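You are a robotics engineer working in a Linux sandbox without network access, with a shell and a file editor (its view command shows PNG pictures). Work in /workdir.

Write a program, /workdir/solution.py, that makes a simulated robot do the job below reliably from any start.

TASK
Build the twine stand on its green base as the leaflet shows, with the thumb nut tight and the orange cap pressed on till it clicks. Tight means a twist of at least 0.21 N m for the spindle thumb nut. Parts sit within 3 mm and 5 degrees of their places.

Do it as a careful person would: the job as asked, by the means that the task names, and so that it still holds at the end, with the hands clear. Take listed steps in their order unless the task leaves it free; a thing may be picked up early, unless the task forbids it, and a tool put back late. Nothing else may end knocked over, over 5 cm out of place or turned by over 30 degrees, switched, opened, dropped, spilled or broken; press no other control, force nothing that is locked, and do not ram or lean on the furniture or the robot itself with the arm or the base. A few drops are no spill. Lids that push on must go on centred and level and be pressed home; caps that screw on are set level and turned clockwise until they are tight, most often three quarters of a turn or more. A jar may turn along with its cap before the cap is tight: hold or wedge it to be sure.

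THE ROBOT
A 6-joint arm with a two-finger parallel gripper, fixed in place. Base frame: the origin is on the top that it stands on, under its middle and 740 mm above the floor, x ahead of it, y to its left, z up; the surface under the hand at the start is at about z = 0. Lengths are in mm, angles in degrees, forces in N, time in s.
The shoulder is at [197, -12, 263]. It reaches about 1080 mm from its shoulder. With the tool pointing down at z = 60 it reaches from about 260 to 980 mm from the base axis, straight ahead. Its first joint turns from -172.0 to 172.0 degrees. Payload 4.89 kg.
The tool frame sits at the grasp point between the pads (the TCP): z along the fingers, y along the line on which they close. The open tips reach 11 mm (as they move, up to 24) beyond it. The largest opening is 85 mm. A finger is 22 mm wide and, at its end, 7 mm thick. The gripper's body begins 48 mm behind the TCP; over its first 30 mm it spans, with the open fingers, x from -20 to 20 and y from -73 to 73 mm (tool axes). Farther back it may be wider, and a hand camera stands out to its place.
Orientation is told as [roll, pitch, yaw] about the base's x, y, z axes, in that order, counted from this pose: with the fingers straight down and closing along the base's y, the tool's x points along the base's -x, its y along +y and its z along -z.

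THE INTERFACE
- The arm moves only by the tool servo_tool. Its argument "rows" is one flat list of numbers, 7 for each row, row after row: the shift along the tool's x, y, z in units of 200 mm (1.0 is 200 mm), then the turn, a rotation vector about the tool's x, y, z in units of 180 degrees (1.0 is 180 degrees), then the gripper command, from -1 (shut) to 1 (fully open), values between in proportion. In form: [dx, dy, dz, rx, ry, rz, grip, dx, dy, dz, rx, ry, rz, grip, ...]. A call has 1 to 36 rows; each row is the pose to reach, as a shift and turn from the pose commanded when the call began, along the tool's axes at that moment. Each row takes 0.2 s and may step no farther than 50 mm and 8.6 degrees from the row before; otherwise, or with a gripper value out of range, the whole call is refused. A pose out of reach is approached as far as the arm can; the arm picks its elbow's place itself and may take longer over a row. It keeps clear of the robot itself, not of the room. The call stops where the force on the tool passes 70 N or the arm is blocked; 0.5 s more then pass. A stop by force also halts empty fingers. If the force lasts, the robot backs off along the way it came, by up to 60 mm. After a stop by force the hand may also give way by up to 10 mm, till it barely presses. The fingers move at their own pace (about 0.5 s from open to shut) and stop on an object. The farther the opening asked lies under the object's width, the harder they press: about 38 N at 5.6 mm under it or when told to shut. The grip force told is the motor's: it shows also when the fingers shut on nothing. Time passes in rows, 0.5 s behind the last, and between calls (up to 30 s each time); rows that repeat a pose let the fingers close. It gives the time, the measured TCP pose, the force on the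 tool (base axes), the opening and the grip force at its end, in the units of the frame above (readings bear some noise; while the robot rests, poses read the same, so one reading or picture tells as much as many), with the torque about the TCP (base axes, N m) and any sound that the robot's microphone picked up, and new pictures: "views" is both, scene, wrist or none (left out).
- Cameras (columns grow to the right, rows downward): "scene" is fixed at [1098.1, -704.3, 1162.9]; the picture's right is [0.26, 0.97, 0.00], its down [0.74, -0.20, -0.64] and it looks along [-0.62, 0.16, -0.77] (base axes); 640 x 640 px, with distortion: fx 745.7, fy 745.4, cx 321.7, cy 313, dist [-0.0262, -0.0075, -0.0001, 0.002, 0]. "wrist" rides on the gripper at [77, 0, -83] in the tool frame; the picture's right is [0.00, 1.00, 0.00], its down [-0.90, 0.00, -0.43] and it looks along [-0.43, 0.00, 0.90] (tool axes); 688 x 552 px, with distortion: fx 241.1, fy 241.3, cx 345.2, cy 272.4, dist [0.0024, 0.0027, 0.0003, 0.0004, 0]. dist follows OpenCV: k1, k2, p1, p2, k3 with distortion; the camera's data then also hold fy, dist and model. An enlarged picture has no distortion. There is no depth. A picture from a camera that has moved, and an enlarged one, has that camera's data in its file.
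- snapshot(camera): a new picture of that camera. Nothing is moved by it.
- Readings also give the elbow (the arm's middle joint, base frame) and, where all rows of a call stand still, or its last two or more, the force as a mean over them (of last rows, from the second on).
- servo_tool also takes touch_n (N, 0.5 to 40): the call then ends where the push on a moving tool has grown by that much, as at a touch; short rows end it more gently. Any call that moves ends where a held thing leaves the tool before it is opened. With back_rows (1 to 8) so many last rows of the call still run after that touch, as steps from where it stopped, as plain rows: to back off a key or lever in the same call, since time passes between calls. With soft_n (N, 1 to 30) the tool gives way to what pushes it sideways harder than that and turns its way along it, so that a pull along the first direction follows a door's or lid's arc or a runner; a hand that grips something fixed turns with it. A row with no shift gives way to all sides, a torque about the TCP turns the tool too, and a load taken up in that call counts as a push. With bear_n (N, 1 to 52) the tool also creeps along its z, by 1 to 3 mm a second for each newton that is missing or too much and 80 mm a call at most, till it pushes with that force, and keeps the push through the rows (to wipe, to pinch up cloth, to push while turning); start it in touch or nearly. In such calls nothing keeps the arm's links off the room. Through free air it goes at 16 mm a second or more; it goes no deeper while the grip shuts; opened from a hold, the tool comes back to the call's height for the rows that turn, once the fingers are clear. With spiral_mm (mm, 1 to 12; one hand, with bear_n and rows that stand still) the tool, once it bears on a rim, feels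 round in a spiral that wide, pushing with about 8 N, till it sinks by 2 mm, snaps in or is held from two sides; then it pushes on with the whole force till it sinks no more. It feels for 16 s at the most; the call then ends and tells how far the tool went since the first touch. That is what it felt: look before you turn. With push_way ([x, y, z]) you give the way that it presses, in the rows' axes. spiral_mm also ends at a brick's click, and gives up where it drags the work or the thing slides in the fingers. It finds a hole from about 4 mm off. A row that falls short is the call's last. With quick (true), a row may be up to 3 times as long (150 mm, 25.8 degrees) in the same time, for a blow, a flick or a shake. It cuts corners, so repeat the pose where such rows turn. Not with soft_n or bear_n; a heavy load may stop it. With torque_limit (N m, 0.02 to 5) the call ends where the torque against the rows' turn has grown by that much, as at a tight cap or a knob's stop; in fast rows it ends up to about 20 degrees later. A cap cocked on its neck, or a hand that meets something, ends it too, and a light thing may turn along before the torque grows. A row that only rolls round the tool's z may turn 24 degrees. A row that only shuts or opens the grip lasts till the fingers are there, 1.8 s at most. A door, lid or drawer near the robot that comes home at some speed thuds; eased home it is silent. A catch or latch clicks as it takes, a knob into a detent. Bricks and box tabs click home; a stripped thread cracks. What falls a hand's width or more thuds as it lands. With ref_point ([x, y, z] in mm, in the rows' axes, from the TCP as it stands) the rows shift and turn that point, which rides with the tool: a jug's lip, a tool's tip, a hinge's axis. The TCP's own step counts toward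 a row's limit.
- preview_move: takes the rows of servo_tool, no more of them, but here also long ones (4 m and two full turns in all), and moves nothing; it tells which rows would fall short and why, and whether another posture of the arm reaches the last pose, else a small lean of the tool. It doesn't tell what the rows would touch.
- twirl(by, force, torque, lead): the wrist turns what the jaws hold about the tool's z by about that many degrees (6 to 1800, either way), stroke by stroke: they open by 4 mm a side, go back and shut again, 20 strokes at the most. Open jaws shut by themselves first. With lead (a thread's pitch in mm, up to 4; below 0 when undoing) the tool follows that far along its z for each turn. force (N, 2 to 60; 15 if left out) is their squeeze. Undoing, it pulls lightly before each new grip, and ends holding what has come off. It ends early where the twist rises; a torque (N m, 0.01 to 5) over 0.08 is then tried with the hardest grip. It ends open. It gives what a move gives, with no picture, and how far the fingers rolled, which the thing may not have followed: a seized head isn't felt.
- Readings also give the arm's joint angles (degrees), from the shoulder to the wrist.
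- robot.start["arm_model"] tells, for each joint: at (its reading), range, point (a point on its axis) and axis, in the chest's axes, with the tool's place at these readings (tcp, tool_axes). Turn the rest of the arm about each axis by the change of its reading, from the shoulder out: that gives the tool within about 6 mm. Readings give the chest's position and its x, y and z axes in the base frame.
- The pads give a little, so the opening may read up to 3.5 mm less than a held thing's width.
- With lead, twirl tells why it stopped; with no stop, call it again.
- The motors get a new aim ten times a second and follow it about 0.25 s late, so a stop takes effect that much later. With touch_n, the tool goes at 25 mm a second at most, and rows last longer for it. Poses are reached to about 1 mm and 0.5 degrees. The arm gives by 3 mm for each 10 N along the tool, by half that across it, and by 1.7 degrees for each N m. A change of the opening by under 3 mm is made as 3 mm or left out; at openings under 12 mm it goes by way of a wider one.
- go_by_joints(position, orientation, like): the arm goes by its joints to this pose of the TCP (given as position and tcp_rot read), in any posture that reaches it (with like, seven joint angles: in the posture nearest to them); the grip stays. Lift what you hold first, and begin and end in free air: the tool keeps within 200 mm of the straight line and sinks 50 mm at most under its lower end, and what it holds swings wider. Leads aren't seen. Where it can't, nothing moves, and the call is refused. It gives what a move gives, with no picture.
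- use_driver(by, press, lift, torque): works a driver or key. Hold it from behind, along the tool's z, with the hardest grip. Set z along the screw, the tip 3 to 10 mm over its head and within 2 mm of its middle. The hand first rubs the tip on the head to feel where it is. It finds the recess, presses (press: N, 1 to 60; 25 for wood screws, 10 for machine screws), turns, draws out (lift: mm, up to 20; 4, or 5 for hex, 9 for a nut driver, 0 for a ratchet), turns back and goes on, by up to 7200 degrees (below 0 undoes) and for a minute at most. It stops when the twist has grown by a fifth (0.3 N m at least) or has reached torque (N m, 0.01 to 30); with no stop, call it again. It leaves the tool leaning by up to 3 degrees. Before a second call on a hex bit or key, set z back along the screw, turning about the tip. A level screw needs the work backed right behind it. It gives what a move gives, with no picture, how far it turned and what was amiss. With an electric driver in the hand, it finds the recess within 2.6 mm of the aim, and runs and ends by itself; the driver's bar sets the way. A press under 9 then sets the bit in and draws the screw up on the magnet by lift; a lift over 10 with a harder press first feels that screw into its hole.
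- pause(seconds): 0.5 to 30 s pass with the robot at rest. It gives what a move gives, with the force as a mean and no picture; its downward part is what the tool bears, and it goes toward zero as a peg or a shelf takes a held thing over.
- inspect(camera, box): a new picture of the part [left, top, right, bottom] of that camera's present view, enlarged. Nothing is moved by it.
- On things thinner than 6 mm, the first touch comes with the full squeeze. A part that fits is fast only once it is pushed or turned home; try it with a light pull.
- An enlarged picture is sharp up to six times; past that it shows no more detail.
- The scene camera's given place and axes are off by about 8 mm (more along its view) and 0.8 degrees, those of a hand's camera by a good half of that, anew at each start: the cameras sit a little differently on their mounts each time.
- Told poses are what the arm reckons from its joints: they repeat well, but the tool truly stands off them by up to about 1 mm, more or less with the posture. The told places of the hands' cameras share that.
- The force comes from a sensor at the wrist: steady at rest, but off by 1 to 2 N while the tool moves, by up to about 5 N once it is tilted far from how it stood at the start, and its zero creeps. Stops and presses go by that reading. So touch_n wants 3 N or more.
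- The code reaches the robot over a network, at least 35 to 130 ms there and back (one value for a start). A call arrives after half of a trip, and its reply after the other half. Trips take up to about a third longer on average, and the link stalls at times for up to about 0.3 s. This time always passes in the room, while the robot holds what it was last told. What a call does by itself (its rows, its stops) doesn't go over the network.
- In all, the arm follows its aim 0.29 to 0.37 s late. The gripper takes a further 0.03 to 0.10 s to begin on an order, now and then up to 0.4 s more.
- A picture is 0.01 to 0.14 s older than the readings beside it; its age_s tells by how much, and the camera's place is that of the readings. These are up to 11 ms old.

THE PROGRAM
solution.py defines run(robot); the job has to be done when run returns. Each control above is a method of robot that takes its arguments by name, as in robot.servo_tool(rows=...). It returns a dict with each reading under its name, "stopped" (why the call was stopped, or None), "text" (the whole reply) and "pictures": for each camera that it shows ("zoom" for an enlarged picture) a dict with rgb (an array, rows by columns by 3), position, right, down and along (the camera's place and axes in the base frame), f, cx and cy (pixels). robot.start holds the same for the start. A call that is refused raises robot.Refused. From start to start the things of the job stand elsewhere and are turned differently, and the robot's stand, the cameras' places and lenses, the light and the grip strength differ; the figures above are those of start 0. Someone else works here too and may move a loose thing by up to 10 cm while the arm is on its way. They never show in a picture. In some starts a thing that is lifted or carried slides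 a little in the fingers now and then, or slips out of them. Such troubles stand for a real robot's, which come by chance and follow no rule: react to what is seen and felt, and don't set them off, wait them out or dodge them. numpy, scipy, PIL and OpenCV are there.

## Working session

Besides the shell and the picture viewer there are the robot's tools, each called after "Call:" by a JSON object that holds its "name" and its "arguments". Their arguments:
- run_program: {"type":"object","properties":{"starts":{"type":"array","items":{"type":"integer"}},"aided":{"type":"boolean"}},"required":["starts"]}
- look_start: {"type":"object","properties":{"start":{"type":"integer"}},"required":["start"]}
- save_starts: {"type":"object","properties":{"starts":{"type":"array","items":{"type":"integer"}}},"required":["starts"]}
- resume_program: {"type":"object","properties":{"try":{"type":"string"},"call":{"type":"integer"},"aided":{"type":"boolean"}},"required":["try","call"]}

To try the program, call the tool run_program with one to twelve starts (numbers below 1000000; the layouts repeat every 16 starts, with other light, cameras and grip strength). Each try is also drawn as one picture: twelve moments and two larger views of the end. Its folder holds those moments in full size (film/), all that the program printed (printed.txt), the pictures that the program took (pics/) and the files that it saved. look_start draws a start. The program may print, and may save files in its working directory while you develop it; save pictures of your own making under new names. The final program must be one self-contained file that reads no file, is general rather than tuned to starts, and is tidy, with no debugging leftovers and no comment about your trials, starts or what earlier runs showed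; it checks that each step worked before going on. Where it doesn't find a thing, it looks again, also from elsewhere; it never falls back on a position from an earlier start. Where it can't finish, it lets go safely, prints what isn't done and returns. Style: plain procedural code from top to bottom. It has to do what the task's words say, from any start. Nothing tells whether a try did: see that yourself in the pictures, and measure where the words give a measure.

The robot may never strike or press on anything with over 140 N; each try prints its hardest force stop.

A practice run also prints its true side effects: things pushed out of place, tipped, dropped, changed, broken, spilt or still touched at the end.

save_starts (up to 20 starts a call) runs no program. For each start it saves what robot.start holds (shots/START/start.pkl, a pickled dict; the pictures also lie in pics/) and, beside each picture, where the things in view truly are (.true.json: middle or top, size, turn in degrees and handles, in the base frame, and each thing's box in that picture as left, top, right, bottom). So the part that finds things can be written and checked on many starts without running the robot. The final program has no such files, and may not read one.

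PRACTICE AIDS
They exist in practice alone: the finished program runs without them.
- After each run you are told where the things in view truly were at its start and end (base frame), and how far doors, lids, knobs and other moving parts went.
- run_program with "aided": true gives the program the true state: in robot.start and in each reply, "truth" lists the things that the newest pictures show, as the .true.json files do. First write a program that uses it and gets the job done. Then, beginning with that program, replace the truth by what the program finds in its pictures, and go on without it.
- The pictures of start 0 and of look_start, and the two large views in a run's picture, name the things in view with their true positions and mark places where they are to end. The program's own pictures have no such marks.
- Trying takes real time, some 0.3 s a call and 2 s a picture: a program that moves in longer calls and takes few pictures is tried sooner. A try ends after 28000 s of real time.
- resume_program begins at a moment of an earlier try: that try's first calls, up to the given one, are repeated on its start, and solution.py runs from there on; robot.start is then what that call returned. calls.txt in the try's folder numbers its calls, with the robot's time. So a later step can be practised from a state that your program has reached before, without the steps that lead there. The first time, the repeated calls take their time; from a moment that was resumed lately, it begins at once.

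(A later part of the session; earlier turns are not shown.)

```bash
cd /workdir && cat src/d_vision.py src/e_arm.py
```

```text
# ---------------------------------------------------------------- pictures

def make_view(picture, hand=None, rows=None):
    """A picture with its camera. hand: the pose of the hand that carries it; rows: how many are free of fingers."""
    eye = np.array(picture["position"], float)
    axes = np.array([picture["right"], picture["down"], picture["along"]], float).T
    return SimpleNamespace(rgb=picture["rgb"], hand=hand, rows=rows, told=(eye, axes), eye=eye, axes=axes, cache={},
                           f=np.array([picture["f"], picture.get("fy", picture["f"])]),
                           centre=np.array([picture["cx"], picture["cy"]]), dist=picture.get("dist", np.zeros(5)))


def remount(view, mount):
    """Corrects a hand camera's view for the error of its mount: a shift and a turn in the hand's axes."""
    axes = pose_axes(view.hand)
    view.eye = view.told[0] + axes @ mount[:3]
    view.axes = Rotation.from_rotvec(axes @ mount[3:], degrees=True).as_matrix() @ view.told[1]
    return view


def project(view, points):
    seen = (np.asarray(points, float) - view.eye) @ view.axes
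    flat = np.clip(seen[..., :2] / np.maximum(seen[..., 2:], 1), -2, 2)
    if np.any(view.dist):
        k1, k2, p1, p2 = view.dist[:4]
        x, y = flat[..., 0], flat[..., 1]
        r = x * x + y * y
        gain = 1 + k1 * r + k2 * r * r
        flat = np.stack([x * gain + 2 * p1 * x * y + p2 * (r + 2 * x * x),
                         y * gain + p1 * (r + 2 * y * y) + 2 * p2 * x * y], -1)
    return flat * view.f + view.centre


def sample(image, pixels):
    return cv2.remap(image, pixels.astype("f4"), None, cv2.INTER_LINEAR)


def slopes(view, blur):
    """The picture's colour gradients along its columns and rows, at that blur."""
    if blur not in view.cache:
        soft = cv2.GaussianBlur(np.log(view.rgb.astype("f4") + 20), (0, 0), blur)
        view.cache[blur] = [cv2.Sobel(soft, -1, dx, 1 - dx, scale=blur / 8) for dx in (1, 0)]
    return view.cache[blur]


def edge_match(views, model, poses, blur):
    """For each of some nearby poses: how well the model's outline lies on edges of the pictures, 0 to 1."""
    axes, total = pose_axes(poses).transpose(0, 2, 1), 0
    for view in views:
        point, along = outline(model, axes[0] @ (view.eye - poses[0, :3]))
        pixel = project(view, point @ axes + poses[:, None, :3])
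        run = project(view, placed(point + along, poses[0])) - pixel[0]
        weight, run = np.linalg.norm(run, axis=1) + 1e-6, unit(run).astype("f4")
        by_column, by_row = (sample(slope, pixel) for slope in slopes(view, blur))
        across = np.linalg.norm(by_column * run[:, 1:] - by_row * run[:, :1], axis=-1)
        lengthwise = np.linalg.norm(by_column * run[:, :1] + by_row * run[:, 1:], axis=-1)
        total = total + across / (across + 2 * lengthwise + 0.05) @ weight / weight.sum()
    return total / len(views)


def fit(views, model, pose, spread, blurs=(5, 3, 2)):
    """Moves a pose by about spread (per coordinate) to where the model's outline matches best."""
    random = np.random.default_rng(0)
    pose, scatter, count = np.array(pose, float), np.diag(np.array(spread, float)), 1000
    for blur in blurs:
        for _ in range(5):
            tried = np.vstack([pose, pose + random.normal(size=(count, len(scatter))) @ scatter])
            match = edge_match(views, model, tried, blur)
            best = tried[np.argsort(-match)[:10]]
            scatter = np.linalg.qr(np.vstack([(best - best[0]) / 4, 0.25 * scatter]), mode="r")
            pose, count = best[0], 150
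        scatter = 2 * scatter
    return best.mean(0), float(match.max())


def calibrate(sights, base):
    """The camera's mount error and the base's pose, from (view, model, place on the base) of socket and tip."""
    start = state = np.r_[np.zeros(6), base[:4]]
    trust = np.array([4, 4, 4, 0.4, 0.4, 0.4, 20, 20, 0.3, 2])

    def misses(state, marks):
        gaps = []
        for view, place, pixel in marks:
            point = placed(place, upright(state[6:9], state[9]))
            distance = np.linalg.norm(point - remount(view, state[:6]).eye)
            gaps += [*(project(view, point) - pixel) / view.f * distance / (0.1 + 0.001 * distance)]
        return np.r_[gaps, (state - start) / trust]

    for spread in 6, 1.2, 0.5:
        marks = []
        for view, model, place in sights:
            if model is SOCKET or spread < 2:
                guess = upright(placed(place, upright(state[6:9], state[9])), state[9])
                pose, _ = fit([remount(view, state[:6])], model, guess, [spread, spread, 0, 0.3, 0, 0], (5, 3, 1.5))
                marks += [(view, place, project(view, pose[:3]))]
        state = least_squares(misses, state, args=(marks,), loss="soft_l1").x
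    return state[:6], upright(state[6:9], state[9]), float(np.median(np.abs(misses(state, marks)[:-len(state)])))


def colours(view):
    """Per pixel, in logs and against the wooden top: magenta over green, red over blue, and brightness."""
    if "colours" not in view.cache:
        level = np.log(cv2.GaussianBlur(view.rgb[:view.rows].astype("f4"), (0, 0), 1) + 4)
        tint = level @ np.array([[1, -2, 1], [0.5, 0, -0.5], [0, 1, 0]], "f4").T
        wood = (tint[..., 1] > 0.12) & (np.abs(tint[..., 0]) < 0.3)
        view.cache["colours"] = tint - np.median(tint[wood] if wood.any() else tint.reshape(-1, 3), axis=0)
    return view.cache["colours"]


def likeness(view, colour):
    """Per pixel: how like that colour it is, 0 to 1."""
    if colour not in view.cache:
        middle, stray = np.float32(colour)
        view.cache[colour] = 1 / (1 + np.sum(((colours(view) - middle) / stray) ** 2, -1) ** 3)
    return view.cache[colour]


def grid(centre, half, cell, height):
    steps = np.arange(-(half // cell), half // cell + 1) * cell
    x, y = np.meshgrid(steps + centre[0], steps + centre[1])
    return np.stack([x, y, np.full(x.shape, float(height))], -1)


def plan_map(views, points, *wanted):
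    """How like one of those colours a grid's points look, as a mean over the views; and how many views show them."""
    total, count = 0, 0
    for view in views:
        pixel, like = project(view, points), np.max([likeness(view, colour) for colour in wanted], axis=0)
        total, count = total + sample(like, pixel), count + sample(np.ones_like(like), pixel)
    return total / np.maximum(count, 1), count


def mean_over(image, mask):
    return cv2.filter2D(image, -1, mask.astype("f4") / mask.sum(), borderType=cv2.BORDER_CONSTANT)


def spot(views, patch, centre, half, shun=()):
    """The best place for a patch of colour with table round it: its match, and its pose on the table.

    patch: its colour, its height, and a disc's diameter or a rectangle's length and width. Places near the points
    in shun are passed over.
    """
    colour, height, *size = patch
    cell, gap = 2 if max(size) < 50 else 4, 2 + height / 5
    points, offsets = grid(centre, half + max(size) / 2, cell, height), grid((0, 0), max(size) * 0.6 + 24, cell, 0)
    like, _ = plan_map(views, points, colour)
    ground, _ = plan_map(views, points, *(other for other in (WOOD, BEECH, GREEN) if other != colour))
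    allowed, best = np.linalg.norm(points[..., :2] - centre[:2], axis=-1) < half, (-1, None)
    if len(shun):
        allowed &= np.isinf(cKDTree(np.array(shun)[:, :2]).query(points[..., :2], distance_upper_bound=20)[0])
    for yaw in range(0, 180, 4) if len(size) == 2 else [0]:
        local = np.abs(offsets @ pose_axes(upright((0, 0, 0), yaw)))[..., :2]
        out = np.max((local if len(size) == 2 else np.linalg.norm(local, axis=-1)[..., None]) - np.divide(size, 2), -1)
        match = allowed * mean_over(like, out < -1) * mean_over(ground * (1 - like), (out > gap) & (out < gap + 10))
        if match.max() > best[0]:
            best = float(match.max()), upright(points.reshape(-1, 3)[match.argmax()] * [1, 1, 0], yaw)
    return best


def find_leaflets(views, centre):
    """The poses of the leaflets' front edges: long white strips with bare table before them and at their ends."""
    points, offsets = grid(centre, 750, 5, 3), grid((0, 0), 250, 5, 0)
    white, _ = plan_map(views, points, WHITE)
    wood, _ = plan_map(views, points, WOOD, BEECH)
    matches, yaws = [], np.arange(0, 360, 3)
    for yaw in yaws:
        x, y, _ = np.moveaxis(offsets @ pose_axes(upright((0, 0, 0), yaw)), -1, 0)
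        strip, ends = np.abs(y) < 210, (np.abs(np.abs(y) - 228) < 15) & (np.abs(x + 8) < 8)
        matches += [mean_over(white, strip & (np.abs(x + 8) < 8)) * mean_over(wood, strip & (np.abs(x - 8) < 8))
                    * np.minimum(mean_over(wood, ends & (y > 0)), mean_over(wood, ends & (y < 0)))]
    match, turn, found = np.max(matches, 0), yaws[np.argmax(matches, 0)], []
    while match.max() > 0.15:
        found += [upright(points.reshape(-1, 3)[match.argmax()] * [1, 1, 0], turn.flat[match.argmax()])]
        match[np.linalg.norm(points - found[-1][:3], axis=-1) < 350] = 0
    return found


def resting_poses(item, ground):
    """The ways in which a part may lie with its middle over that pose on the ground."""
    for tilt in item.tilts:
        for turn in range(0, 360 if tilt % 180 else 90 if item.square else 30, 30):
            pose = np.array([0.0, 0, 0, ground[3] + turn, tilt, 0])
            points = placed(item.model.edges[:, 0], pose)
            pose[:3] = ground[:3] - [*(points.min(0) + points.max(0))[:2] / 2, points[:, 2].min()]
            yield pose


def fit_resting(views, item, ground):
    """How a part lies near that pose on the ground, and how well that matches the close views."""
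    def refit(pose, size, blurs):
        turn, sway = 3 * size * (item.square or bool(pose[4] % 180)), 0.7 * (item.square and size == 1)
        return fit(views, item.model, pose, [size, size, 0, turn, sway, sway], blurs)

    rough = [refit(pose, 3, (5,)) for pose in resting_poses(item, ground)]
    rough = rough[:1] + sorted(rough[1:], key=lambda found: -found[1])[:3]
    fine = [refit(pose, 1, (3, 2)) for pose, _ in rough]
    return max(fine, key=lambda found: found[1] + 0.02 * (found[0][4] == 0))

# ---------------------------------------------------------------- the arm's shape and reach

def fingertip(opening):
    """How far the fingertips reach past the TCP."""
    return float(np.interp(opening, [0, 20, 40, 60, 85], [24.2, 24.3, 22.8, 19.3, 11]))


def posture(hand):
    """The arm at that pose: its first and last joints' angles, its stretch, and points along wrist and forearm."""
    axes = pose_axes(hand)
    wrist = hand[:3] + 242 * axes[:, 2]
    swing = bearing(wrist - SHOULDER) - np.degrees(np.arcsin(134 / max(apart(wrist, SHOULDER), 134)))
    side = heading(swing + 90)
    ahead = unit(np.cross(side, axes[:, 2]))
    bend = wrist - 100 * ahead
    end = bend - 134 * side
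    stretch, back = np.linalg.norm(SHOULDER - end), unit(SHOULDER - end)
    cosine = np.clip((392 ** 2 + stretch ** 2 - 425 ** 2) / (2 * 392 * stretch), -1, 1)
    forearm = cosine * back + np.sqrt(1 - cosine ** 2) * np.cross(side, back)
    links = [wrist, wrist - 50 * ahead, bend, bend - 67 * side, *(end + d * forearm for d in range(0, 400, 65))]
    roll = np.degrees(np.arctan2(axes[:, 1] @ ahead, axes[:, 0] @ ahead))
    return SimpleNamespace(swing=swing, roll=roll, stretch=stretch, links=np.array(links), back=back)


def reachable(hand):
    arm = posture(hand)
    return 230 < arm.stretch < 808 and abs(arm.roll) < 168


def within_reach(hand):
    """The pose, drawn in towards the arm's foot as far as need be."""
    hand = hand.copy()
    while posture(hand).stretch > 808 and apart(hand, SHOULDER) > 400:
        hand[:2] -= 2 * unit(hand[:2] - SHOULDER[:2])
    return hand


def unwound(hand):
    """The same pose, with the yaw counted so that the last joint stays within its range."""
    arm = posture(hand)
    return hand + [0, 0, 0, 360 * np.round((arm.swing - arm.roll - hand[3]) / 360), 0, 0]


def arm_balls(hand, opening):
    """Balls that cover the hand and the lower arm: their centres, their radii, and the gaps they should keep."""
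    face, tip = opening / 2, -fingertip(opening)
    finger = [(x, face + 3.5, tip + z, 3.5, 5) for x in (-7.5, 0, 7.5) for z in (3.5, 10)]
    finger += [(x, face + y, tip + z, r, 7) for x in (-5, 5) for y, z, r in ((5, 20, 6), (6, 31, 7), (12, 45, 11))]
    finger += [(0, face + 18, tip + 56, 15, 8), (0, face / 2 + 30, tip + 78, 20, 8), (0, 22, 68, 20, 8)]
    balls = finger + [(x, -y, *rest) for x, y, *rest in finger] + [(0, 0, z, 42, 10) for z in (92, 130, 170, 205)]
    balls = np.array(balls + [(0, 0, 68, 20, 6), (36, 0, 115, 30, 10), (-48, 0, 110, 24, 10), (-80, 0, 100, 34, 10)])
    links = posture(hand).links
    return (np.vstack([placed(balls[:, :3], hand), links]), np.r_[balls[:, 3], np.full(len(links), 52)],
            np.r_[balls[:, 4], np.full(len(links), 25)])


def crowding(hand, opening, obstacles):
    """0 where the arm keeps all its gaps at that pose, 1 where it touches something, and more beyond."""
    centres, radii, margins = arm_balls(hand, opening)
    gaps = obstacles.query(centres, distance_upper_bound=80)[0] - radii
    over_table = (centres[:, 2] - radii) * np.where(radii > 10, 1, margins)
    return float(np.max(np.maximum(0, 1 - np.minimum(gaps, over_table) / margins)))


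def load_crowding(job, hand, obstacles):
    """The same for the part in the hand, if there is one."""
    if not job.held:
        return 0.0
    points = placed(placed(PARTS[job.held].model.edges[::4, 0], job.in_hand), hand)
    return float(1 - min(obstacles.query(points, distance_upper_bound=20)[0].min(), 20) / 20)


def model_of(name):
    return BLOCK if name == "block" else PARTS[name].model


def known_things(job, without=None):
    """Points that fill everything known to stand on the table, but for the part of that name."""
    clouds = [placed(BASE.cloud, job.base), placed(SPINDLE.cloud, job.base)]
    clouds += [placed(LEAFLET, pose) for pose in job.leaflets]
    clouds += [placed(model_of(name).cloud, pose) for name, pose in job.poses.items() if name != without]
    return np.vstack(clouds)


def obstacles_for(job, without=None):
    return cKDTree(np.vstack([known_things(job, without), job.clutter]), balanced_tree=False)


# ---------------------------------------------------------------- moving and looking

def note(job, reply):
    """Takes in a reply's readings, and notices a click or a part that has left the fingers."""
    job.reply, job.width = reply, reply["width"]
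    job.hand = unwound(np.array([*reply["position"], *reply["tcp_rot"][::-1]], float))
    job.force = np.array(reply.get("mean force", reply["force"]), float)
    job.clicked |= "snap" in reply["text"] or "click" in reply["text"]
    if job.held and (job.width < PARTS[job.held].width - 3.5 or "left the tool" in reply["text"]):
        name, job.held = job.held, None
        job.poses[name] = upright([*placed(job.in_hand[:3], job.hand)[:2], PARTS[name].grip])
        raise Setback(f"the {name} slipped out of the fingers")
    return reply


def steps_to(start, end, step=45):
    count = int(np.ceil(max(1, np.linalg.norm(end[:3] - start[:3]) / step, np.abs(end - start)[3:].sum() / 8)))
    return [start + (end - start) * k / count for k in range(1, count + 1)]


def rows_for(job, start, route):
    """Poses as the rows of a call that begins at start."""
    tool, rows = pose_axes(start) @ DOWN, []
    for pose in route:
        turn = Rotation.from_matrix(tool.T @ pose_axes(pose) @ DOWN).as_rotvec()
        rows += [*(pose[:3] - start[:3]) @ tool / 200, *turn / np.pi, job.opening / 42.5 - 1]
    return [float(value) for value in rows]


def follow(job, route, **options):
    """Moves the hand through these poses. False where the move was stopped or fell short."""
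    for first in range(0, len(route), 36):
        rows = rows_for(job, route[first - 1] if first else job.hand, route[first:first + 36])
        reply = note(job, job.robot.servo_tool(rows=rows, **options))
        if reply["stopped"] or "out of reach" in reply["text"]:
            return False
    return True


def glide(job, hand, step=45, **options):
    return follow(job, steps_to(job.hand, unwound(hand), step) + ([] if options else [unwound(hand)]), **options)


def shift(job, vector, step=10, **options):
    return glide(job, job.hand + [*vector, 0, 0, 0], step, **options)


def set_jaws(job, opening):
    job.opening = min(opening, 85)
    follow(job, [job.hand])


def route_to(job, hand):
    """The way up, across and down to a pose, at the lowest level where it is clear."""
    hand, obstacles, routes = unwound(hand), obstacles_for(job), []
    for level in 175, 215, 255, 305:
        high = [within_reach(np.r_[end[:2], max(end[2], level), end[3:]]) for end in (job.hand, hand)]
        tight = max(max(crowding(pose, job.opening, obstacles), load_crowding(job, pose, obstacles))
                    for pose in steps_to(*high, 20))
        routes += [(tight, level, steps_to(job.hand, high[0]) + steps_to(*high) + steps_to(high[1], hand))]
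        if tight < 0.3:
            break
    return min(routes)[2]


def passable(job, hand):
    """Whether the arm can get to a pose without meeting its own body or the end of a joint."""
    if not reachable(hand):
        return False
    route = route_to(job, hand)
    rows = rows_for(job, job.hand, route[::-1][::len(route) // 37 + 1][::-1])
    return "every row is in reach" in job.robot.preview_move(rows=rows)["text"]


def first_passable(job, options):
    """Of (cost, hand pose, ...) options, the cheapest that the arm can get to, counting in its wrist's turn."""
    for option in sorted(options, key=lambda option: option[0] + abs(unwound(option[1])[3] - job.hand[3]) / 100)[:40]:
        if passable(job, option[1]):
            return option
    raise Setback("a place is out of the arm's reach")


def best_pose(job, options, without=None):
    """Of (cost, hand pose) options, the best pose once its crowding is counted in."""
    obstacles = obstacles_for(job, without)
    return first_passable(job, [(cost + 100 * crowding(hand, job.opening, obstacles) ** 2, hand)
                                for cost, hand in options if reachable(hand)])[1]


def travel(job, hand):
    if not follow(job, route_to(job, hand) + [unwound(hand)]) or np.linalg.norm(job.hand[:3] - hand[:3]) > 8:
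        raise Setback("the arm was held up on its way")


def swing_out(job, hand):
    """From wherever the arm starts to a high pose, with the wrist going round the arm's foot."""
    ends = []
    for pose in job.hand, unwound(hand):
        swing, wrist = posture(pose).swing, pose[:3] + 242 * pose_axes(pose)[:, 2] - SHOULDER
        ends += [np.r_[swing, wrist @ heading(swing), wrist[2], pose[3:]]]
    route = []
    for way in np.linspace(*ends, 37)[1:]:
        wrist = SHOULDER + way[1] * heading(way[0]) + 134 * heading(way[0] + 90) + way[2] * UP
        pose = np.r_[wrist - 242 * pose_axes(way)[:, 2], way[3:]]
        route += steps_to(route[-1] if route else job.hand, pose)
    follow(job, route)


def wide_view(job):
    return remount(make_view(job.robot.snapshot(camera="wrist")["pictures"]["wrist"], job.hand, 290), job.mount)


def close_view(job, point, radius):
    """An enlarged picture of the ball of that radius round a point."""
    lens, axes = job.lens, pose_axes(job.hand)
    eye = job.hand[:3] + axes @ (lens.eye + job.mount[:3])
    camera = SimpleNamespace(eye=eye, axes=axes @ lens.axes, f=lens.f, centre=lens.centre, dist=lens.dist)
    size = np.array(lens.rgb.shape[1::-1])
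    half = size * np.clip(lens.f[0] * radius / max((point - eye) @ camera.axes[:, 2], 1) / size[1], 1 / 12, 0.45)
    middle = np.clip(project(camera, point), half, size - half)
    reply = job.robot.inspect(camera="wrist", box=[int(value) for value in (*middle - half, *middle + half)])
    return remount(make_view(reply["pictures"]["zoom"], job.hand), job.mount)


def go_look(job, point, height, ahead, yaw=None):
    """Brings the TCP to that height, and that far past a point: at 77 the camera is straight over it."""
    options = []
    for turn in range(-180, 180, 20):
        hand = upright([*point[:2], height], turn + (job.hand[3] if yaw is None else yaw))
        hand[:3] += ahead * heading(hand[3])
        options += [(apart(hand, within_reach(hand)) / 4 + abs(turn) / 4 * (yaw is not None), within_reach(hand))]
    travel(job, best_pose(job, options))
    if job.opening < 60:
        set_jaws(job, 60)


def quarter_turn(job):
    """The hand's yaw after a quarter turn towards the middle of its range."""
    return job.hand[3] + (90 if posture(job.hand).roll > 0 else -90)
```

```bash
cd /workdir && cat src/f_find.py
```

```text
# ---------------------------------------------------------------- finding things

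def find_base(job):
    """Finds the base from the scene camera, then from above; if it isn't there, looks round the arm for it."""
    scene = make_view(job.robot.start["pictures"]["scene"])
    places = [spot([scene], BASE_PATCH, SHOULDER, 1100)[1][:3]]
    places += [SHOULDER + 600 * heading(bearing(places[0]) + turn) for turn in (0, -30, 30, -60, 60)]
    shift(job, UP * max(0, 335 - job.hand[2]), 30)
    for place in places:
        swing_out(job, within_reach(upright([*place[:2], 330], bearing(place))))
        match, rough = spot([wide_view(job)], BASE_PATCH, place, 400)
        if match > 0.35:
            glide(job, within_reach(upright([*(rough[:3] + 77 * heading(job.hand[3]))[:2], 330], job.hand[3])))
            view = close_view(job, rough[:3], 160)
            ends = [upright(rough[:3] + 40 * heading(yaw), yaw) for yaw in (rough[3], rough[3] + 180)]
            job.base, _ = max((fit([view], BASE, end, [4, 4, 0, 2, 0, 0]) for end in ends), key=lambda found: found[1])
            return
    raise Impasse("the green base was not found")


def sight_base(job):
    """Looks closely at the spindle and the socket from three sides, which also tells how the camera is mounted."""
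    for _ in range(3):
        sights, swing = [], posture(job.base).swing
        for yaw in swing + np.array([120, 0, -120]):
            for model, place, radius in (SOCKET, SOCKET_AT, 40), (SPINDLE_TIP, TIP_AT, 25):
                for ahead in 77, 0:
                    go_look(job, placed(place, job.base), 160, ahead, yaw)
                    sights += [(close_view(job, placed(place, job.base), radius), model, place)]
        job.mount, job.base, miss = calibrate(sights, job.base)
        if miss < 2:
            return
    raise Impasse("the spindle and the socket could not be made out")


def survey(job, centre, radius):
    """Wide views from high up, in a ring round centre."""
    views = []
    for turn in -150, -90, -30, 30, 90, 150:
        yaw = posture(upright(centre)).swing + turn
        hand = within_reach(upright([*(centre + (77 - radius) * heading(yaw))[:2], 325], yaw))
        if passable(job, hand):
            travel(job, hand)
            views += [wide_view(job)]
    return views


def ground_under(job, place):
    """The height of what a thing at that place would lie on."""
    for model, pose, top in (BASE, job.base, 34), (BASE, job.base, 14), (BLOCK, job.poses.get("block"), 26):
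        if pose is not None and inside(model.bodies, ([[*place[:2], top - 2]] - pose[:3]) @ pose_axes(pose))[0]:
            return float(top)
    return 0.0


def loose_things(job):
    return ["block"] + [name for name in PARTS if name not in job.done and name != job.held]


def post_in_block(job, views):
    """The poses that the post may have in its block: first the one that it was seen in, else the likelier."""
    block, item, last = job.poses["block"], PARTS["post"], job.poses.get("post")
    blocks = block, block + [0, 0, 0, 180, 0, 0]
    ends = [upright(placed(POST_IN_BLOCK + item.grip * UP, pose), pose[3]) for pose in blocks]
    return sorted(ends, key=lambda end: (last is None or apart(end, last) > 15,
                                         -fit(views, item.model, end, [1, 1, 0, 0, 0, 0], (1.5,))[1]))


def spot_thing(job, views, name, centre, half):
    """Looks for a thing near centre and notes roughly where it is. False if it isn't seen there."""
    leads = job.false_leads.get(name, [])
    for pose in post_in_block(job, views) if name == "post" and "block" in job.poses else []:
        if apart(pose, centre) < half and all(apart(pose, lead) > 20 for lead in leads):
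            job.poses[name] = pose
            return True
    shun = [*leads, *(point for pose in job.leaflets for point in placed(BEHIND_LEAFLET, pose))]
    shun += [job.poses[other][:3] for other in job.done]
    if name == "spool" and "block" in job.poses:
        shun += list(placed(BLOCK.cloud[::10], job.poses["block"]))
    if name == "weight" and "carrier" in job.poses:
        shun += [job.poses["carrier"][:3]]
    patches = [(BLOCK_PATCH, 0.3)] if name == "block" else [(PARTS[name].patch, 0.2)]
    for patch, least in [(LYING_POST_PATCH, 0.3)] * (name == "post") + patches:
        match, pose = spot(views, patch, centre, half, shun)
        if match > least:
            if name == "block":
                job.poses[name], _ = fit(views, BLOCK, pose, [2, 2, 0, 1.5, 0, 0], (2, 1.5))
            else:
                job.poses[name] = raised(pose, ground_under(job, pose) + PARTS[name].grip)
            return True
    return False


def note_clutter(job, views, centre, half):
    """Marks as obstacles whatever these views show there that is neither table nor a known thing."""
    points = grid(centre, half, 4, 0)
    odd = plan_map(views, points, WOOD)[1] > 0.9
    for view in views:
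        plain, seen = plan_map([view], points, WOOD, BEECH, TWINE, GREEN)
        odd &= (plain < 0.3) | (seen < 0.9)
    places = points[cv2.morphologyEx(odd.astype("u1"), cv2.MORPH_OPEN, np.ones((3, 3))) > 0]
    places = places[cKDTree(known_things(job)[:, :2]).query(places[:, :2])[0] > 9]
    elsewhere = np.max(np.abs(job.clutter[:, :2] - centre[:2]), axis=1) > half
    job.clutter = np.vstack([job.clutter[elsewhere], *(places + height * UP for height in range(4, 65, 10))])


def look_around(job, radius=170):
    """Surveys the table and notes where the leaflets, the block, the loose parts and the bare patches are."""
    centre = placed([-40, 0, 0], job.base)
    views = survey(job, centre, radius)
    job.leaflets = job.leaflets or find_leaflets(views, centre)
    for name in loose_things(job):
        spot_thing(job, views, name, centre, 350 + radius)
    points = grid(centre, 380, 5, 0)
    room = 5 * cv2.distanceTransform((plan_map(views, points, WOOD)[0] > 0.45).astype("u1"), cv2.DIST_L2, 5)
    job.bare = points[20:-20:4, 20:-20:4].reshape(-1, 3), room[20:-20:4, 20:-20:4].ravel()


def look_closely(job, name):
    """Looks for a part round where it was last seen, and notes exactly how it lies. False if it isn't there."""
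    item, place, wide = PARTS[name], job.poses[name][:3], []
    for side in range(2):
        go_look(job, place, 250, 77, quarter_turn(job) if side else None)
        wide += [wide_view(job)]
    for other in loose_things(job):
        if other != name and other in job.poses and apart(job.poses[other], place) < 150:
            spot_thing(job, wide, other, job.poses[other], 110)
    if not spot_thing(job, wide, name, place, 130):
        return False
    rough, views = job.poses[name], []
    beside_stand = apart(rough, placed([-50, 0, 0], job.base)) < 130
    for ahead in 0, 77:
        yaw = quarter_turn(job) if ahead else bearing(job.base - rough) if beside_stand else None
        go_look(job, rough, max(155, rough[2] + item.height - item.grip + 45), ahead, yaw)
        views += [close_view(job, placed(item.middle, rough), 25 + 0.6 * item.size)]
    pose, match = fit_resting(views, item, raised(rough, -item.grip))
    if match < (0.38 if name == "spool" else 0.42):
        job.false_leads.setdefault(name, []).append(rough[:3])
        return False
    job.poses[name] = pose
    note_clutter(job, wide, pose, 130)
    return True


def locate(job, name):
    """Finds a loose part: where it was, else by surveying the table in ever wider rings, twice over."""
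    for radii in (170, 170, 220, 270), (120, 220, 320, 370):
        job.false_leads[name] = []
        for radius in radii:
            if name not in job.poses:
                look_around(job, radius)
            for _ in range(2):
                leads = len(job.false_leads[name])
                if name in job.poses and look_closely(job, name):
                    return
                if len(job.false_leads[name]) == leads:
                    break
            job.poses.pop(name, None)
    raise Impasse(f"the {name} was not found")
```

```bash
cd /workdir && cat src/g_work.py; cat dev/dbg.py dev/ed.py dev/res.py rep.sh
```

```text
# ---------------------------------------------------------------- picking up

def grasp_options(job, name):
    """The ways to take a part as it lies: (cost, the hand's pose, the part's pose in the hand, the jaws' opening)."""
    item, pose, options = PARTS[name], job.poses[name], []
    obstacles, floor = obstacles_for(job, name), ground_under(job, pose) + 1.5
    pitches = [sign * pitch for pitch in (8, 15, 25, 35, 45, 60, 75, 90, 105, 120, 135) for sign in (1, -1)]
    for spin in range(0, 360, 90 if item.square else 15):
        for pitch in 0, *pitches:
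            axes = pose_axes(pose) @ pose_axes([0, 0, 0, spin, -pitch, 0])
            if slant(axes) > 61 or abs(axes[2, 1]) > 0.5:
                continue
            for off_centre in 0, 7 * np.sign(axes[2, 0]):
                corner = (11 - abs(off_centre)) * abs(axes[2, 0]) + (item.width / 2 + 7) * abs(axes[2, 1])
                depth = min(item.depth, (pose[2] - floor - corner) / axes[2, 2])
                if depth > 2.5:
                    break
            in_hand = np.array([-off_centre, 0, depth - fingertip(item.width), 0, pitch, 0])
            hand = np.r_[pose[:3] - axes @ in_hand[:3], Rotation.from_matrix(axes).as_euler("ZYX", degrees=True)]
            above = hand + [*30 * axes[:, 2], 0, 0, 0]
            if depth < -1 or not reachable(hand) or not reachable(raised(above, 40)):
                continue
            cost = slant(axes) / 2 + abs(pitch) / 2 + 30 * (abs(pitch) > 45) + abs(hand[5]) + 3 * (item.depth - depth)
            for room, extra in (16, 0), (7, 8):
                tight = max(crowding(place, opening, obstacles) for place, opening in
                            ((hand, item.width + room), (above, item.width + room), (hand, item.width)))
                options += [(cost + extra + 100 * tight ** 2 + 1000 * (tight > 1), hand, in_hand, item.width + room)]
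    return options


def pick_up(job, name):
    """Finds a part, grips it and lifts it."""
    item = PARTS[name]
    locate(job, name)
    _, hand, in_hand, job.opening = first_passable(job, grasp_options(job, name))
    axis, pose = pose_axes(hand)[:, 2], job.poses[name]
    headroom = placed(item.model.cloud, pose)[:, 2].max() - pose[2] + item.depth
    travel(job, within_reach(hand + [*30 * axis + max(headroom - 10, 0) * UP, 0, 0, 0]))
    view = close_view(job, placed(item.middle, pose), 25 + 0.6 * item.size)
    seen, match = fit([view], item.model, pose, [1, 1, 0, 0, 0, 0], (3, 2))
    if match < 0.36 or apart(seen, pose) > 5:
        raise Setback(f"the {name} is no longer where it was")
    hand[:2] += seen[:2] - pose[:2]
    glide(job, hand + [*30 * axis, 0, 0, 0], 20)
    glide(job, hand, 5, touch_n=6)
    if np.linalg.norm(job.hand[:3] - hand[:3]) > 3:
        shift(job, 40 * axis)
        raise Setback(f"the fingers met something beside the {name}")
    set_jaws(job, 0)
    if abs(job.width - item.width) > 2.5:
        set_jaws(job, item.width + 16)
        shift(job, 40 * axis)
        raise Setback(f"the fingers missed the {name}")
    in_hand[:3] = (seen[:3] - job.hand[:3]) @ pose_axes(job.hand) * [1, 0, 1]
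    job.held, job.in_hand = name, in_hand
    del job.poses[name]
    glide(job, within_reach(raised(job.hand, 35)), 7)


def check_grip(job):
    """Sees how the held part sits in the fingers now."""
    item, axes = PARTS[job.held], pose_axes(job.hand)
    view = close_view(job, placed(placed(item.middle, job.in_hand), job.hand), 12 + 0.55 * item.size)
    view.eye, view.axes = (view.eye - job.hand[:3]) @ axes, axes.T @ view.axes
    still, match = fit([view], item.model, job.in_hand, [0.5, 0.3, 0, 0, 0.5 * item.square, 0], (3, 1.5))
    slid, better = fit([view], item.model, job.in_hand, [4, 0.2, 4, 0, 5, 0], (8, 5, 3, 1.5))
    job.in_hand = slid if better > match + 0.1 else still


# ---------------------------------------------------------------- putting down

def hand_for(job, foot, yaw):
    """The hand's pose that stands the held part upright with its foot at that place."""
    hand = np.array([0, 0, 0, yaw, -job.in_hand[4], 0])
    hand[:3] = foot + PARTS[job.held].grip * UP - pose_axes(hand) @ job.in_hand[:3]
    return hand


def foot_of(job):
    return placed(placed(-PARTS[job.held].grip * UP, job.in_hand), job.hand)


def let_go(job, pose):
    """Opens the fingers and draws them back from the held part, which is left at that pose."""
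    job.poses[job.held], job.held = pose, None
    set_jaws(job, job.width + 12)
    shift(job, 25 * pose_axes(job.hand)[:, 2])


def set_aside(job):
    """Sets the held part down on bare table, as nearly upright as the hand can turn it; or flat, if it is tall."""
    item, (places, room), options = PARTS[job.held], job.bare, []
    room = np.minimum(room, obstacles_for(job).query(places + 10 * UP)[0])
    merit = np.minimum(room, 90) - np.linalg.norm(places - job.base[:3], axis=1) / 10
    aim = -job.in_hand[4]
    if abs(aim) > 50 and item.height > item.width:
        aim -= 90 * np.sign(aim)
    for pitch in {float(np.clip(aim, -limit, limit)) for limit in (35, 45, 55)}:
        for yaw in range(0, 360, 30):
            points = placed(placed(item.model.cloud, job.in_hand), np.array([0, 0, 0, yaw, pitch, 0]))
            lowest = [*points.mean(0)[:2], points[:, 2].min()]
            options += [(abs(aim - pitch) - merit[k], np.r_[places[k] - lowest, yaw, pitch, 0])
                        for k in np.argsort(-merit)[:40:4]]
    hand = best_pose(job, options)
    travel(job, raised(hand, 25))
    shift(job, -27 * UP, 2, touch_n=3)
    let_go(job, upright([*placed(placed(item.middle, job.in_hand), job.hand)[:2], item.grip]))


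def target_of(job, name):
    """The top of what a part goes on or into."""
    pin = PARTS[name].pin
    if pin == "post":
        return placed([0, 0, PARTS["post"].height - PARTS["post"].grip], job.poses["post"])
    return placed(TIP_AT if pin == "spindle" else SOCKET_AT, job.base)


def carry_to(job, foot, yaw):
    """Carries the held part to stand with its foot at that place, and corrects for any slide on the way."""
    travel(job, hand_for(job, foot, yaw))
    for _ in range(3):
        check_grip(job)
        error = np.linalg.norm(foot_of(job) - foot) + abs(job.hand[4] + job.in_hand[4])
        glide(job, hand_for(job, foot, yaw), 10)
        if error < 2.5:
            break


def thread_on(job, top, yaw):
    """Starts the held part on the pin or into the socket whose top that is, by feel if need be."""
    for width in 4, 6, 8:
        carry_to(job, top + 15 * UP, yaw)
        shift(job, (top[2] + 3 - foot_of(job)[2]) * UP, 4, touch_n=5)
        shift(job, -10 * UP, 1, touch_n=5)
        if foot_of(job)[2] > top[2] - 4:
            down = [float(value) for value in -UP @ pose_axes(job.hand) @ DOWN]
            follow(job, [job.hand] * 2, bear_n=5, spiral_mm=width, push_way=down)
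        if foot_of(job)[2] < top[2] - 4:
            return
        shift(job, 10 * UP)
    raise Setback(f"the {job.held} would not go on")


def put_on(job, name):
    """Puts the held part on its pin, or into the socket, and lowers it as far as it goes or the hand has room."""
    item, top = PARTS[name], target_of(job, name)
    deepest = np.array([*top[:2], max(item.seat, top[2] - 40)])
    hands = [hand_for(job, deepest, job.base[3] + turn) for turn in range(0, 360, 90 if item.square else 15)]
    thread_on(job, top, best_pose(job, [(abs(posture(hand).roll) / 50, hand) for hand in hands
                                        if reachable(raised(hand, top[2] + 15 - deepest[2]))])[3])
    obstacles, drop, most = obstacles_for(job), 0, foot_of(job)[2] - item.seat + 3
    limit = max(0.8, crowding(job.hand, job.width, obstacles))
    while drop < most and crowding(raised(job.hand, -drop - 1), job.width, obstacles) <= limit:
        drop += 1
    shift(job, -drop * UP, 2, touch_n=5)
    shift(job, 3 * UP)
    let_go(job, upright([*top[:2], item.seat + item.grip], job.base[3]))


# ---------------------------------------------------------------- checking and finishing

def height_in_place(job, name):
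    """Looks at a part on its pin from two sides: how far it stands above its seat, or None if it isn't there."""
    item, top, views = PARTS[name], target_of(job, name), []
    seated = upright([*top[:2], item.seat + item.grip], job.base[3])
    for side in range(2):
        go_look(job, top, 175, 0, quarter_turn(job) if side else None)
        views += [close_view(job, placed(item.middle, seated), 20 + 0.6 * item.size)]
    sway = 0.7 * item.square
    pose, match = fit(views, item.model, seated, [0.7, 0.7, 3, 0, sway, sway])
    if match < 0.36 or apart(pose, top) > 4:
        return None
    job.poses[name] = pose
    return pose[2] - seated[2]


def in_place(job, name):
    """Whether a part is on its pin and down on its seat; the nut may also be anywhere down its thread."""
    height = height_in_place(job, name)
    return height is not None and -3 - NUT_RUN * (name == "nut") < height < 3


def tighten_nut(job):
    """Runs the nut down its thread and makes it tight."""
    item = PARTS["nut"]
    job.opening = item.width + 14
    place = [*job.base[:2], job.poses["nut"][2] + fingertip(item.width) - 3]
    hands = [upright(place, yaw) for yaw in range(0, 360, 15)]
    hand = best_pose(job, [(abs(posture(hand).roll), hand) for hand in hands], "nut")
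    travel(job, raised(hand, 25))
    glide(job, hand, 5, touch_n=6)
    tight = False
    for _ in range(5):
        tight = tight or "rose to the torque" in note(job, job.robot.twirl(by=720, lead=1.25, torque=0.3))["text"]
    shift(job, 30 * UP)
    height = height_in_place(job, "nut")
    if not tight or height is None or abs(height + NUT_RUN) > 2.5:
        raise Setback("the nut is not tight yet")


def press_cap(job):
    """Presses the cap home with the shut fingertips."""
    item, pose = PARTS["cap"], job.poses["cap"]
    job.opening = 0
    place = [*pose[:2], pose[2] + item.height - item.grip + fingertip(0) + 6]
    travel(job, best_pose(job, [(0, upright(place, yaw)) for yaw in range(0, 360, 15)]))
    free = job.force[2]
    shift(job, -12 * UP, 1, touch_n=3)
    for _ in range(20):
        if job.force[2] - free < (15 if job.clicked else 35):
            follow(job, [raised(job.hand, -1)] * 3)
    shift(job, 30 * UP)
    if not job.clicked or not in_place(job, "cap"):
        raise Setback("the cap has not clicked home")


def clear_way(job, name):
    """Moves aside any loose part that lies where this one goes."""
    for other in loose_things(job)[1:]:
        room = (PARTS[name].width + PARTS[other].width) / 2 + 8
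        if other != name and other in job.poses and apart(job.poses[other], target_of(job, name)) < room:
            pick_up(job, other)
            set_aside(job)


def try_part(job, name):
    """One try at getting a part into its place and making it fast."""
    if not (name in job.poses and apart(job.poses[name], target_of(job, name)) < 12 and in_place(job, name)):
        clear_way(job, name)
        pick_up(job, name)
        check_grip(job)
        if abs(job.in_hand[4]) > 50:
            raise Setback(f"the {name} has to be turned over first")
        job.clicked = False
        put_on(job, name)
        if not in_place(job, name):
            raise Setback(f"the {name} is not in its place")
    if name == "nut":
        tighten_nut(job)
    if name == "cap":
        press_cap(job)


def free_hand(job):
    """Draws the hand up clear of things, and sets down whatever it holds."""
    try:
        glide(job, within_reach(raised(job.hand, max(0, 215 - job.hand[2]))), 20)
        if job.held:
            set_aside(job)
    except Setback as setback:
        print(setback)


def install(job, name):
    for _ in range(12):
        try:
            if not job.held:
                try_part(job, name)
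                return
        except Setback as setback:
            print(setback)
        free_hand(job)
    raise Impasse(f"the {name} could not be fitted")


def start_job(robot):
    """All that is known about the robot and the table."""
    job = SimpleNamespace(robot=robot, opening=85, mount=np.zeros(6), held=None, in_hand=None, clicked=False, base=None,
                          leaflets=[], poses={}, clutter=np.zeros((0, 3)), bare=None, false_leads={}, done=[])
    note(job, robot.start)
    job.lens, axes = make_view(robot.start["pictures"]["wrist"]), pose_axes(job.hand)
    job.lens.eye, job.lens.axes = (job.lens.eye - job.hand[:3]) @ axes, axes.T @ job.lens.axes
    return job


def run(robot):
    job = start_job(robot)
    try:
        find_base(job)
        look_around(job)
        sight_base(job)
        for name in PARTS:
            install(job, name)
            job.done += [name]
    except (Setback, Impasse, robot.Refused) as trouble:
        print(trouble)
    free_hand(job)
    left = [name for name in PARTS if name not in job.done]
    print("Not fitted: " + ", ".join(left) if left else "The twine stand is built.")


# ================================================================ development hooks
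import time as _time, pickle as _pickle
np.set_printoptions(precision=2, suppress=True, linewidth=200)
_J = SimpleNamespace(job=None, n=0, tiles=[], states={}, truth=None, log=[], ctx='', t0=_time.process_time())
def _wrap(name, before=None, after=None):
    f = globals()[name]
    def g(*a, **k):
        if before: before(*a, **k)
        r = f(*a, **k)
        if after: after(r, *a, **k)
        return r
    globals()[name] = g
def _tile(view, model, p, text, size=300):
    im = np.clip(view.rgb.astype('f4') * 130 / np.median(view.rgb.max(2)), 0, 255).astype('u1')
    pt, _ = outline(model, pose_axes(p).T @ (view.eye - p[:3])); uv = project(view, placed(pt, p))
    c = (uv.min(0) + uv.max(0)) / 2; h = (uv.max(0) - uv.min(0)).max() * .75
    k = size / (2 * h); M = np.array([[k, 0, size / 2 - k * c[0]], [0, k, size / 2 - k * c[1]]])
    im = cv2.warpAffine(im, M, (size, size), flags=cv2.INTER_AREA)
    for q in uv @ M[:, :2].T + M[:, 2]: cv2.circle(im, (int(q[0] * 16), int(q[1] * 16)), 12, (0, 255, 255), -1, cv2.LINE_AA, 4)
    cv2.putText(im, text, (3, 14), 0, .45, (255, 255, 0), 1); _J.tiles.append(im)
def _say(*a): print('[%d %.0fs]' % (_J.n, _J.job.reply['clock']), *a)
def _name(model): return next((n for n, i in PARTS.items() if i.model is model), None)
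def _keep(v): return dict(png=cv2.imencode('.png', v.rgb)[1].tobytes(), **{k: x for k, x in vars(v).items() if k not in ('rgb', 'cache')})
def _after_start(job, robot):
    _J.job = job
    class R:
        start = robot.start; Refused = robot.Refused
        def __getattr__(s, n):
            def f(**k):
                _J.n += 1; r = getattr(robot, n)(**k)
                if n == 'inspect': _J.truth = r.get('truth')
                if n == 'preview_move' and 'every row is in' not in r['text']: print('    preview', r['text'][:110].strip())
                if 'position' in r and (r['stopped'] or 'heard' in r['text'] or 'short' in r['text'] or n == 'twirl' or 'spiral_mm' in k):
                    print('    call', _J.n, n, {a: b for a, b in k.items() if a != 'rows'}, r['position'], 'F', r['force'], 'w', r['width'], '|', '; '.join(l for l in r['text'].split('\n') if not l.startswith(('clock', 'position', 'tcp_rot', 'force', 'mean force', 'wrist_t', 'width', 'grip_f', 'joint', 'elbow', 'chest'))).replace("the force on the tool changed by as much as was asked; the commanded pose now lies on the row's line, as far along as the tool got", 'TOUCH')[:260])
                return r
            return f
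    job.robot = R()
_wrap('start_job', after=_after_start)
import sys as _sys
_NAMES = dict(carrier='spool carrier', spool='twine spool', cone='centring cone', nut='spindle thumb nut', post='square guide post', pulley='guide pulley', weight='drag weight', cap='post cap')
def _thing(name):
    t = _J.truth['things'] if isinstance(_J.truth, dict) else _J.truth or []
    return next((x for x in t if x['name'] == _NAMES.get(name)), None)
def _true(name, who, pose):
    t = _thing(name)
    if not t: return []
    mid = placed(PARTS[name].middle, pose); c = np.array(t['centre'])
    if who == 'check_grip': c = (c - _J.job.hand[:3]) @ pose_axes(_J.job.hand)
    return ['| true-est', (c - mid).round(1), 'tilt', t['tilt']]
def _after_fit(r, views, model, pose, spread, blurs=None):
    who = _sys._getframe(2).f_code.co_name
    if who in ('pick_up', 'check_grip', 'height_in_place', 'locate', 'tighten_nut', 'seen_in_place'):
        _say('  fit', who, _name(model), 'd', r[0] - pose, 'm %.2f' % r[1], *_true(_name(model), who, r[0]))
        _tile(views[-1], model, r[0], '%d %s %.2f' % (_J.n, who, r[1]))
        if not _J.log or _J.log[-1]['n'] != _J.n: _J.log.append(dict(n=_J.n, who=who, name=_name(model), views=[_keep(v) for v in views], pose=pose, out=r, truth=_thing(_name(model)), hand=_J.job.hand))
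_wrap('fit', after=_after_fit)
def _after_rest(r, views, item, place, *a):
    _say('  resting', _name(item.model), r[0], 'm %.2f' % r[1], *_true(_name(item.model), 'rest', r[0])); _tile(views[-1], item.model, r[0], '%d rest %.2f' % (_J.n, r[1]))
    _J.log.append(dict(n=_J.n, who='rest', name=_name(item.model), views=[_keep(v) for v in views], pose=place, out=r, truth=_thing(_name(item.model))))
_wrap('fit_resting', after=_after_rest)
_wrap('calibrate', after=lambda r, *a: _say('calibrated', *r))
def _after_around(r, job, *a):
    _say('around', {n: p[:4].round().tolist() for n, p in job.poses.items()}, 'leaflets', [p[:4].round().tolist() for p in job.leaflets])
_wrap('look_around', after=_after_around)
_wrap('survey', after=lambda r, job, *a: _J.log.append(dict(n=_J.n, who='survey', views=[_keep(v) for v in r], base=job.base)))
_wrap('grasp_options', after=lambda r, job, name: _say('  grasp', name, len(r), r and min(r, key=lambda o: o[0])))
def _before_try(job, name):
    _say('TRY', name); _J.states[_J.n] = _pickle.dumps({k: v for k, v in vars(job).items() if k not in ('robot', 'reply')})
_wrap('try_part', before=_before_try)
_wrap('let_go', before=lambda job, *a: _say('  let go', job.held, job.held and foot_of(job), 'F', job.force, 'gf', job.reply['grip_force']))
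_run = run
def run(robot):
    try: _run(robot)
    finally:
        T = _J.tiles
        while len(T) % 8: T.append(0 * T[0])
        if T: cv2.imwrite('fits.png', np.vstack([np.hstack(T[i:i + 8]) for i in range(0, len(T), 8)])[..., ::-1])
        _pickle.dump(_J.log, open('log.pkl', 'wb')); _pickle.dump(_J.states, open('states.pkl', 'wb')); print('.' * 2600); print('cpu %.0f' % (_time.process_time() - _J.t0), 'calls', _J.n)
def sub(f,a,b,cnt=1):
    f=f if '/' in f else __import__('glob').glob('/workdir/src/%s_*.py'%f)[0]
    s=open(f).read(); assert a in s,(f,a); open(f,'w').write(s.replace(a,b,cnt))
def fn(f,name,new):
    "replace a whole top-level function"
    import re,glob
    f=glob.glob('/workdir/src/%s_*.py'%f)[0]; s=open(f).read()
    m=re.search(r'^def %s\(.*?(?=^\n\n(def |# ---|class )|\Z)'%name,s,re.S|re.M); assert m,name
    open(f,'w').write(s[:m.start()]+new.strip('\n')+'\n'+s[m.end():])
def _resume(robot, folder, n):
    st = _pickle.loads(_pickle.load(open('/workdir/runs/%s/states.pkl' % folder, 'rb'))[n])
    job = SimpleNamespace(robot=robot, **st); _after_start(job, robot); _J.n = n
    note(job, job.robot.pause(seconds=0.5)); return job
#!/bin/sh
# prints the notable lines of runs
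for d in /workdir/runs/$1; do echo "== $(basename $d)"; grep -v -e '^\[' -e TOUCH -e 'rolled: 720' -e '^\.\.\.' -e 'rose to the torque' $d/printed.txt | sed -e 's/; the commanded pose.*//' -e "s/'push_way.*}//" | cut -c1-${2:-170} | head -${3:-25}; done
```

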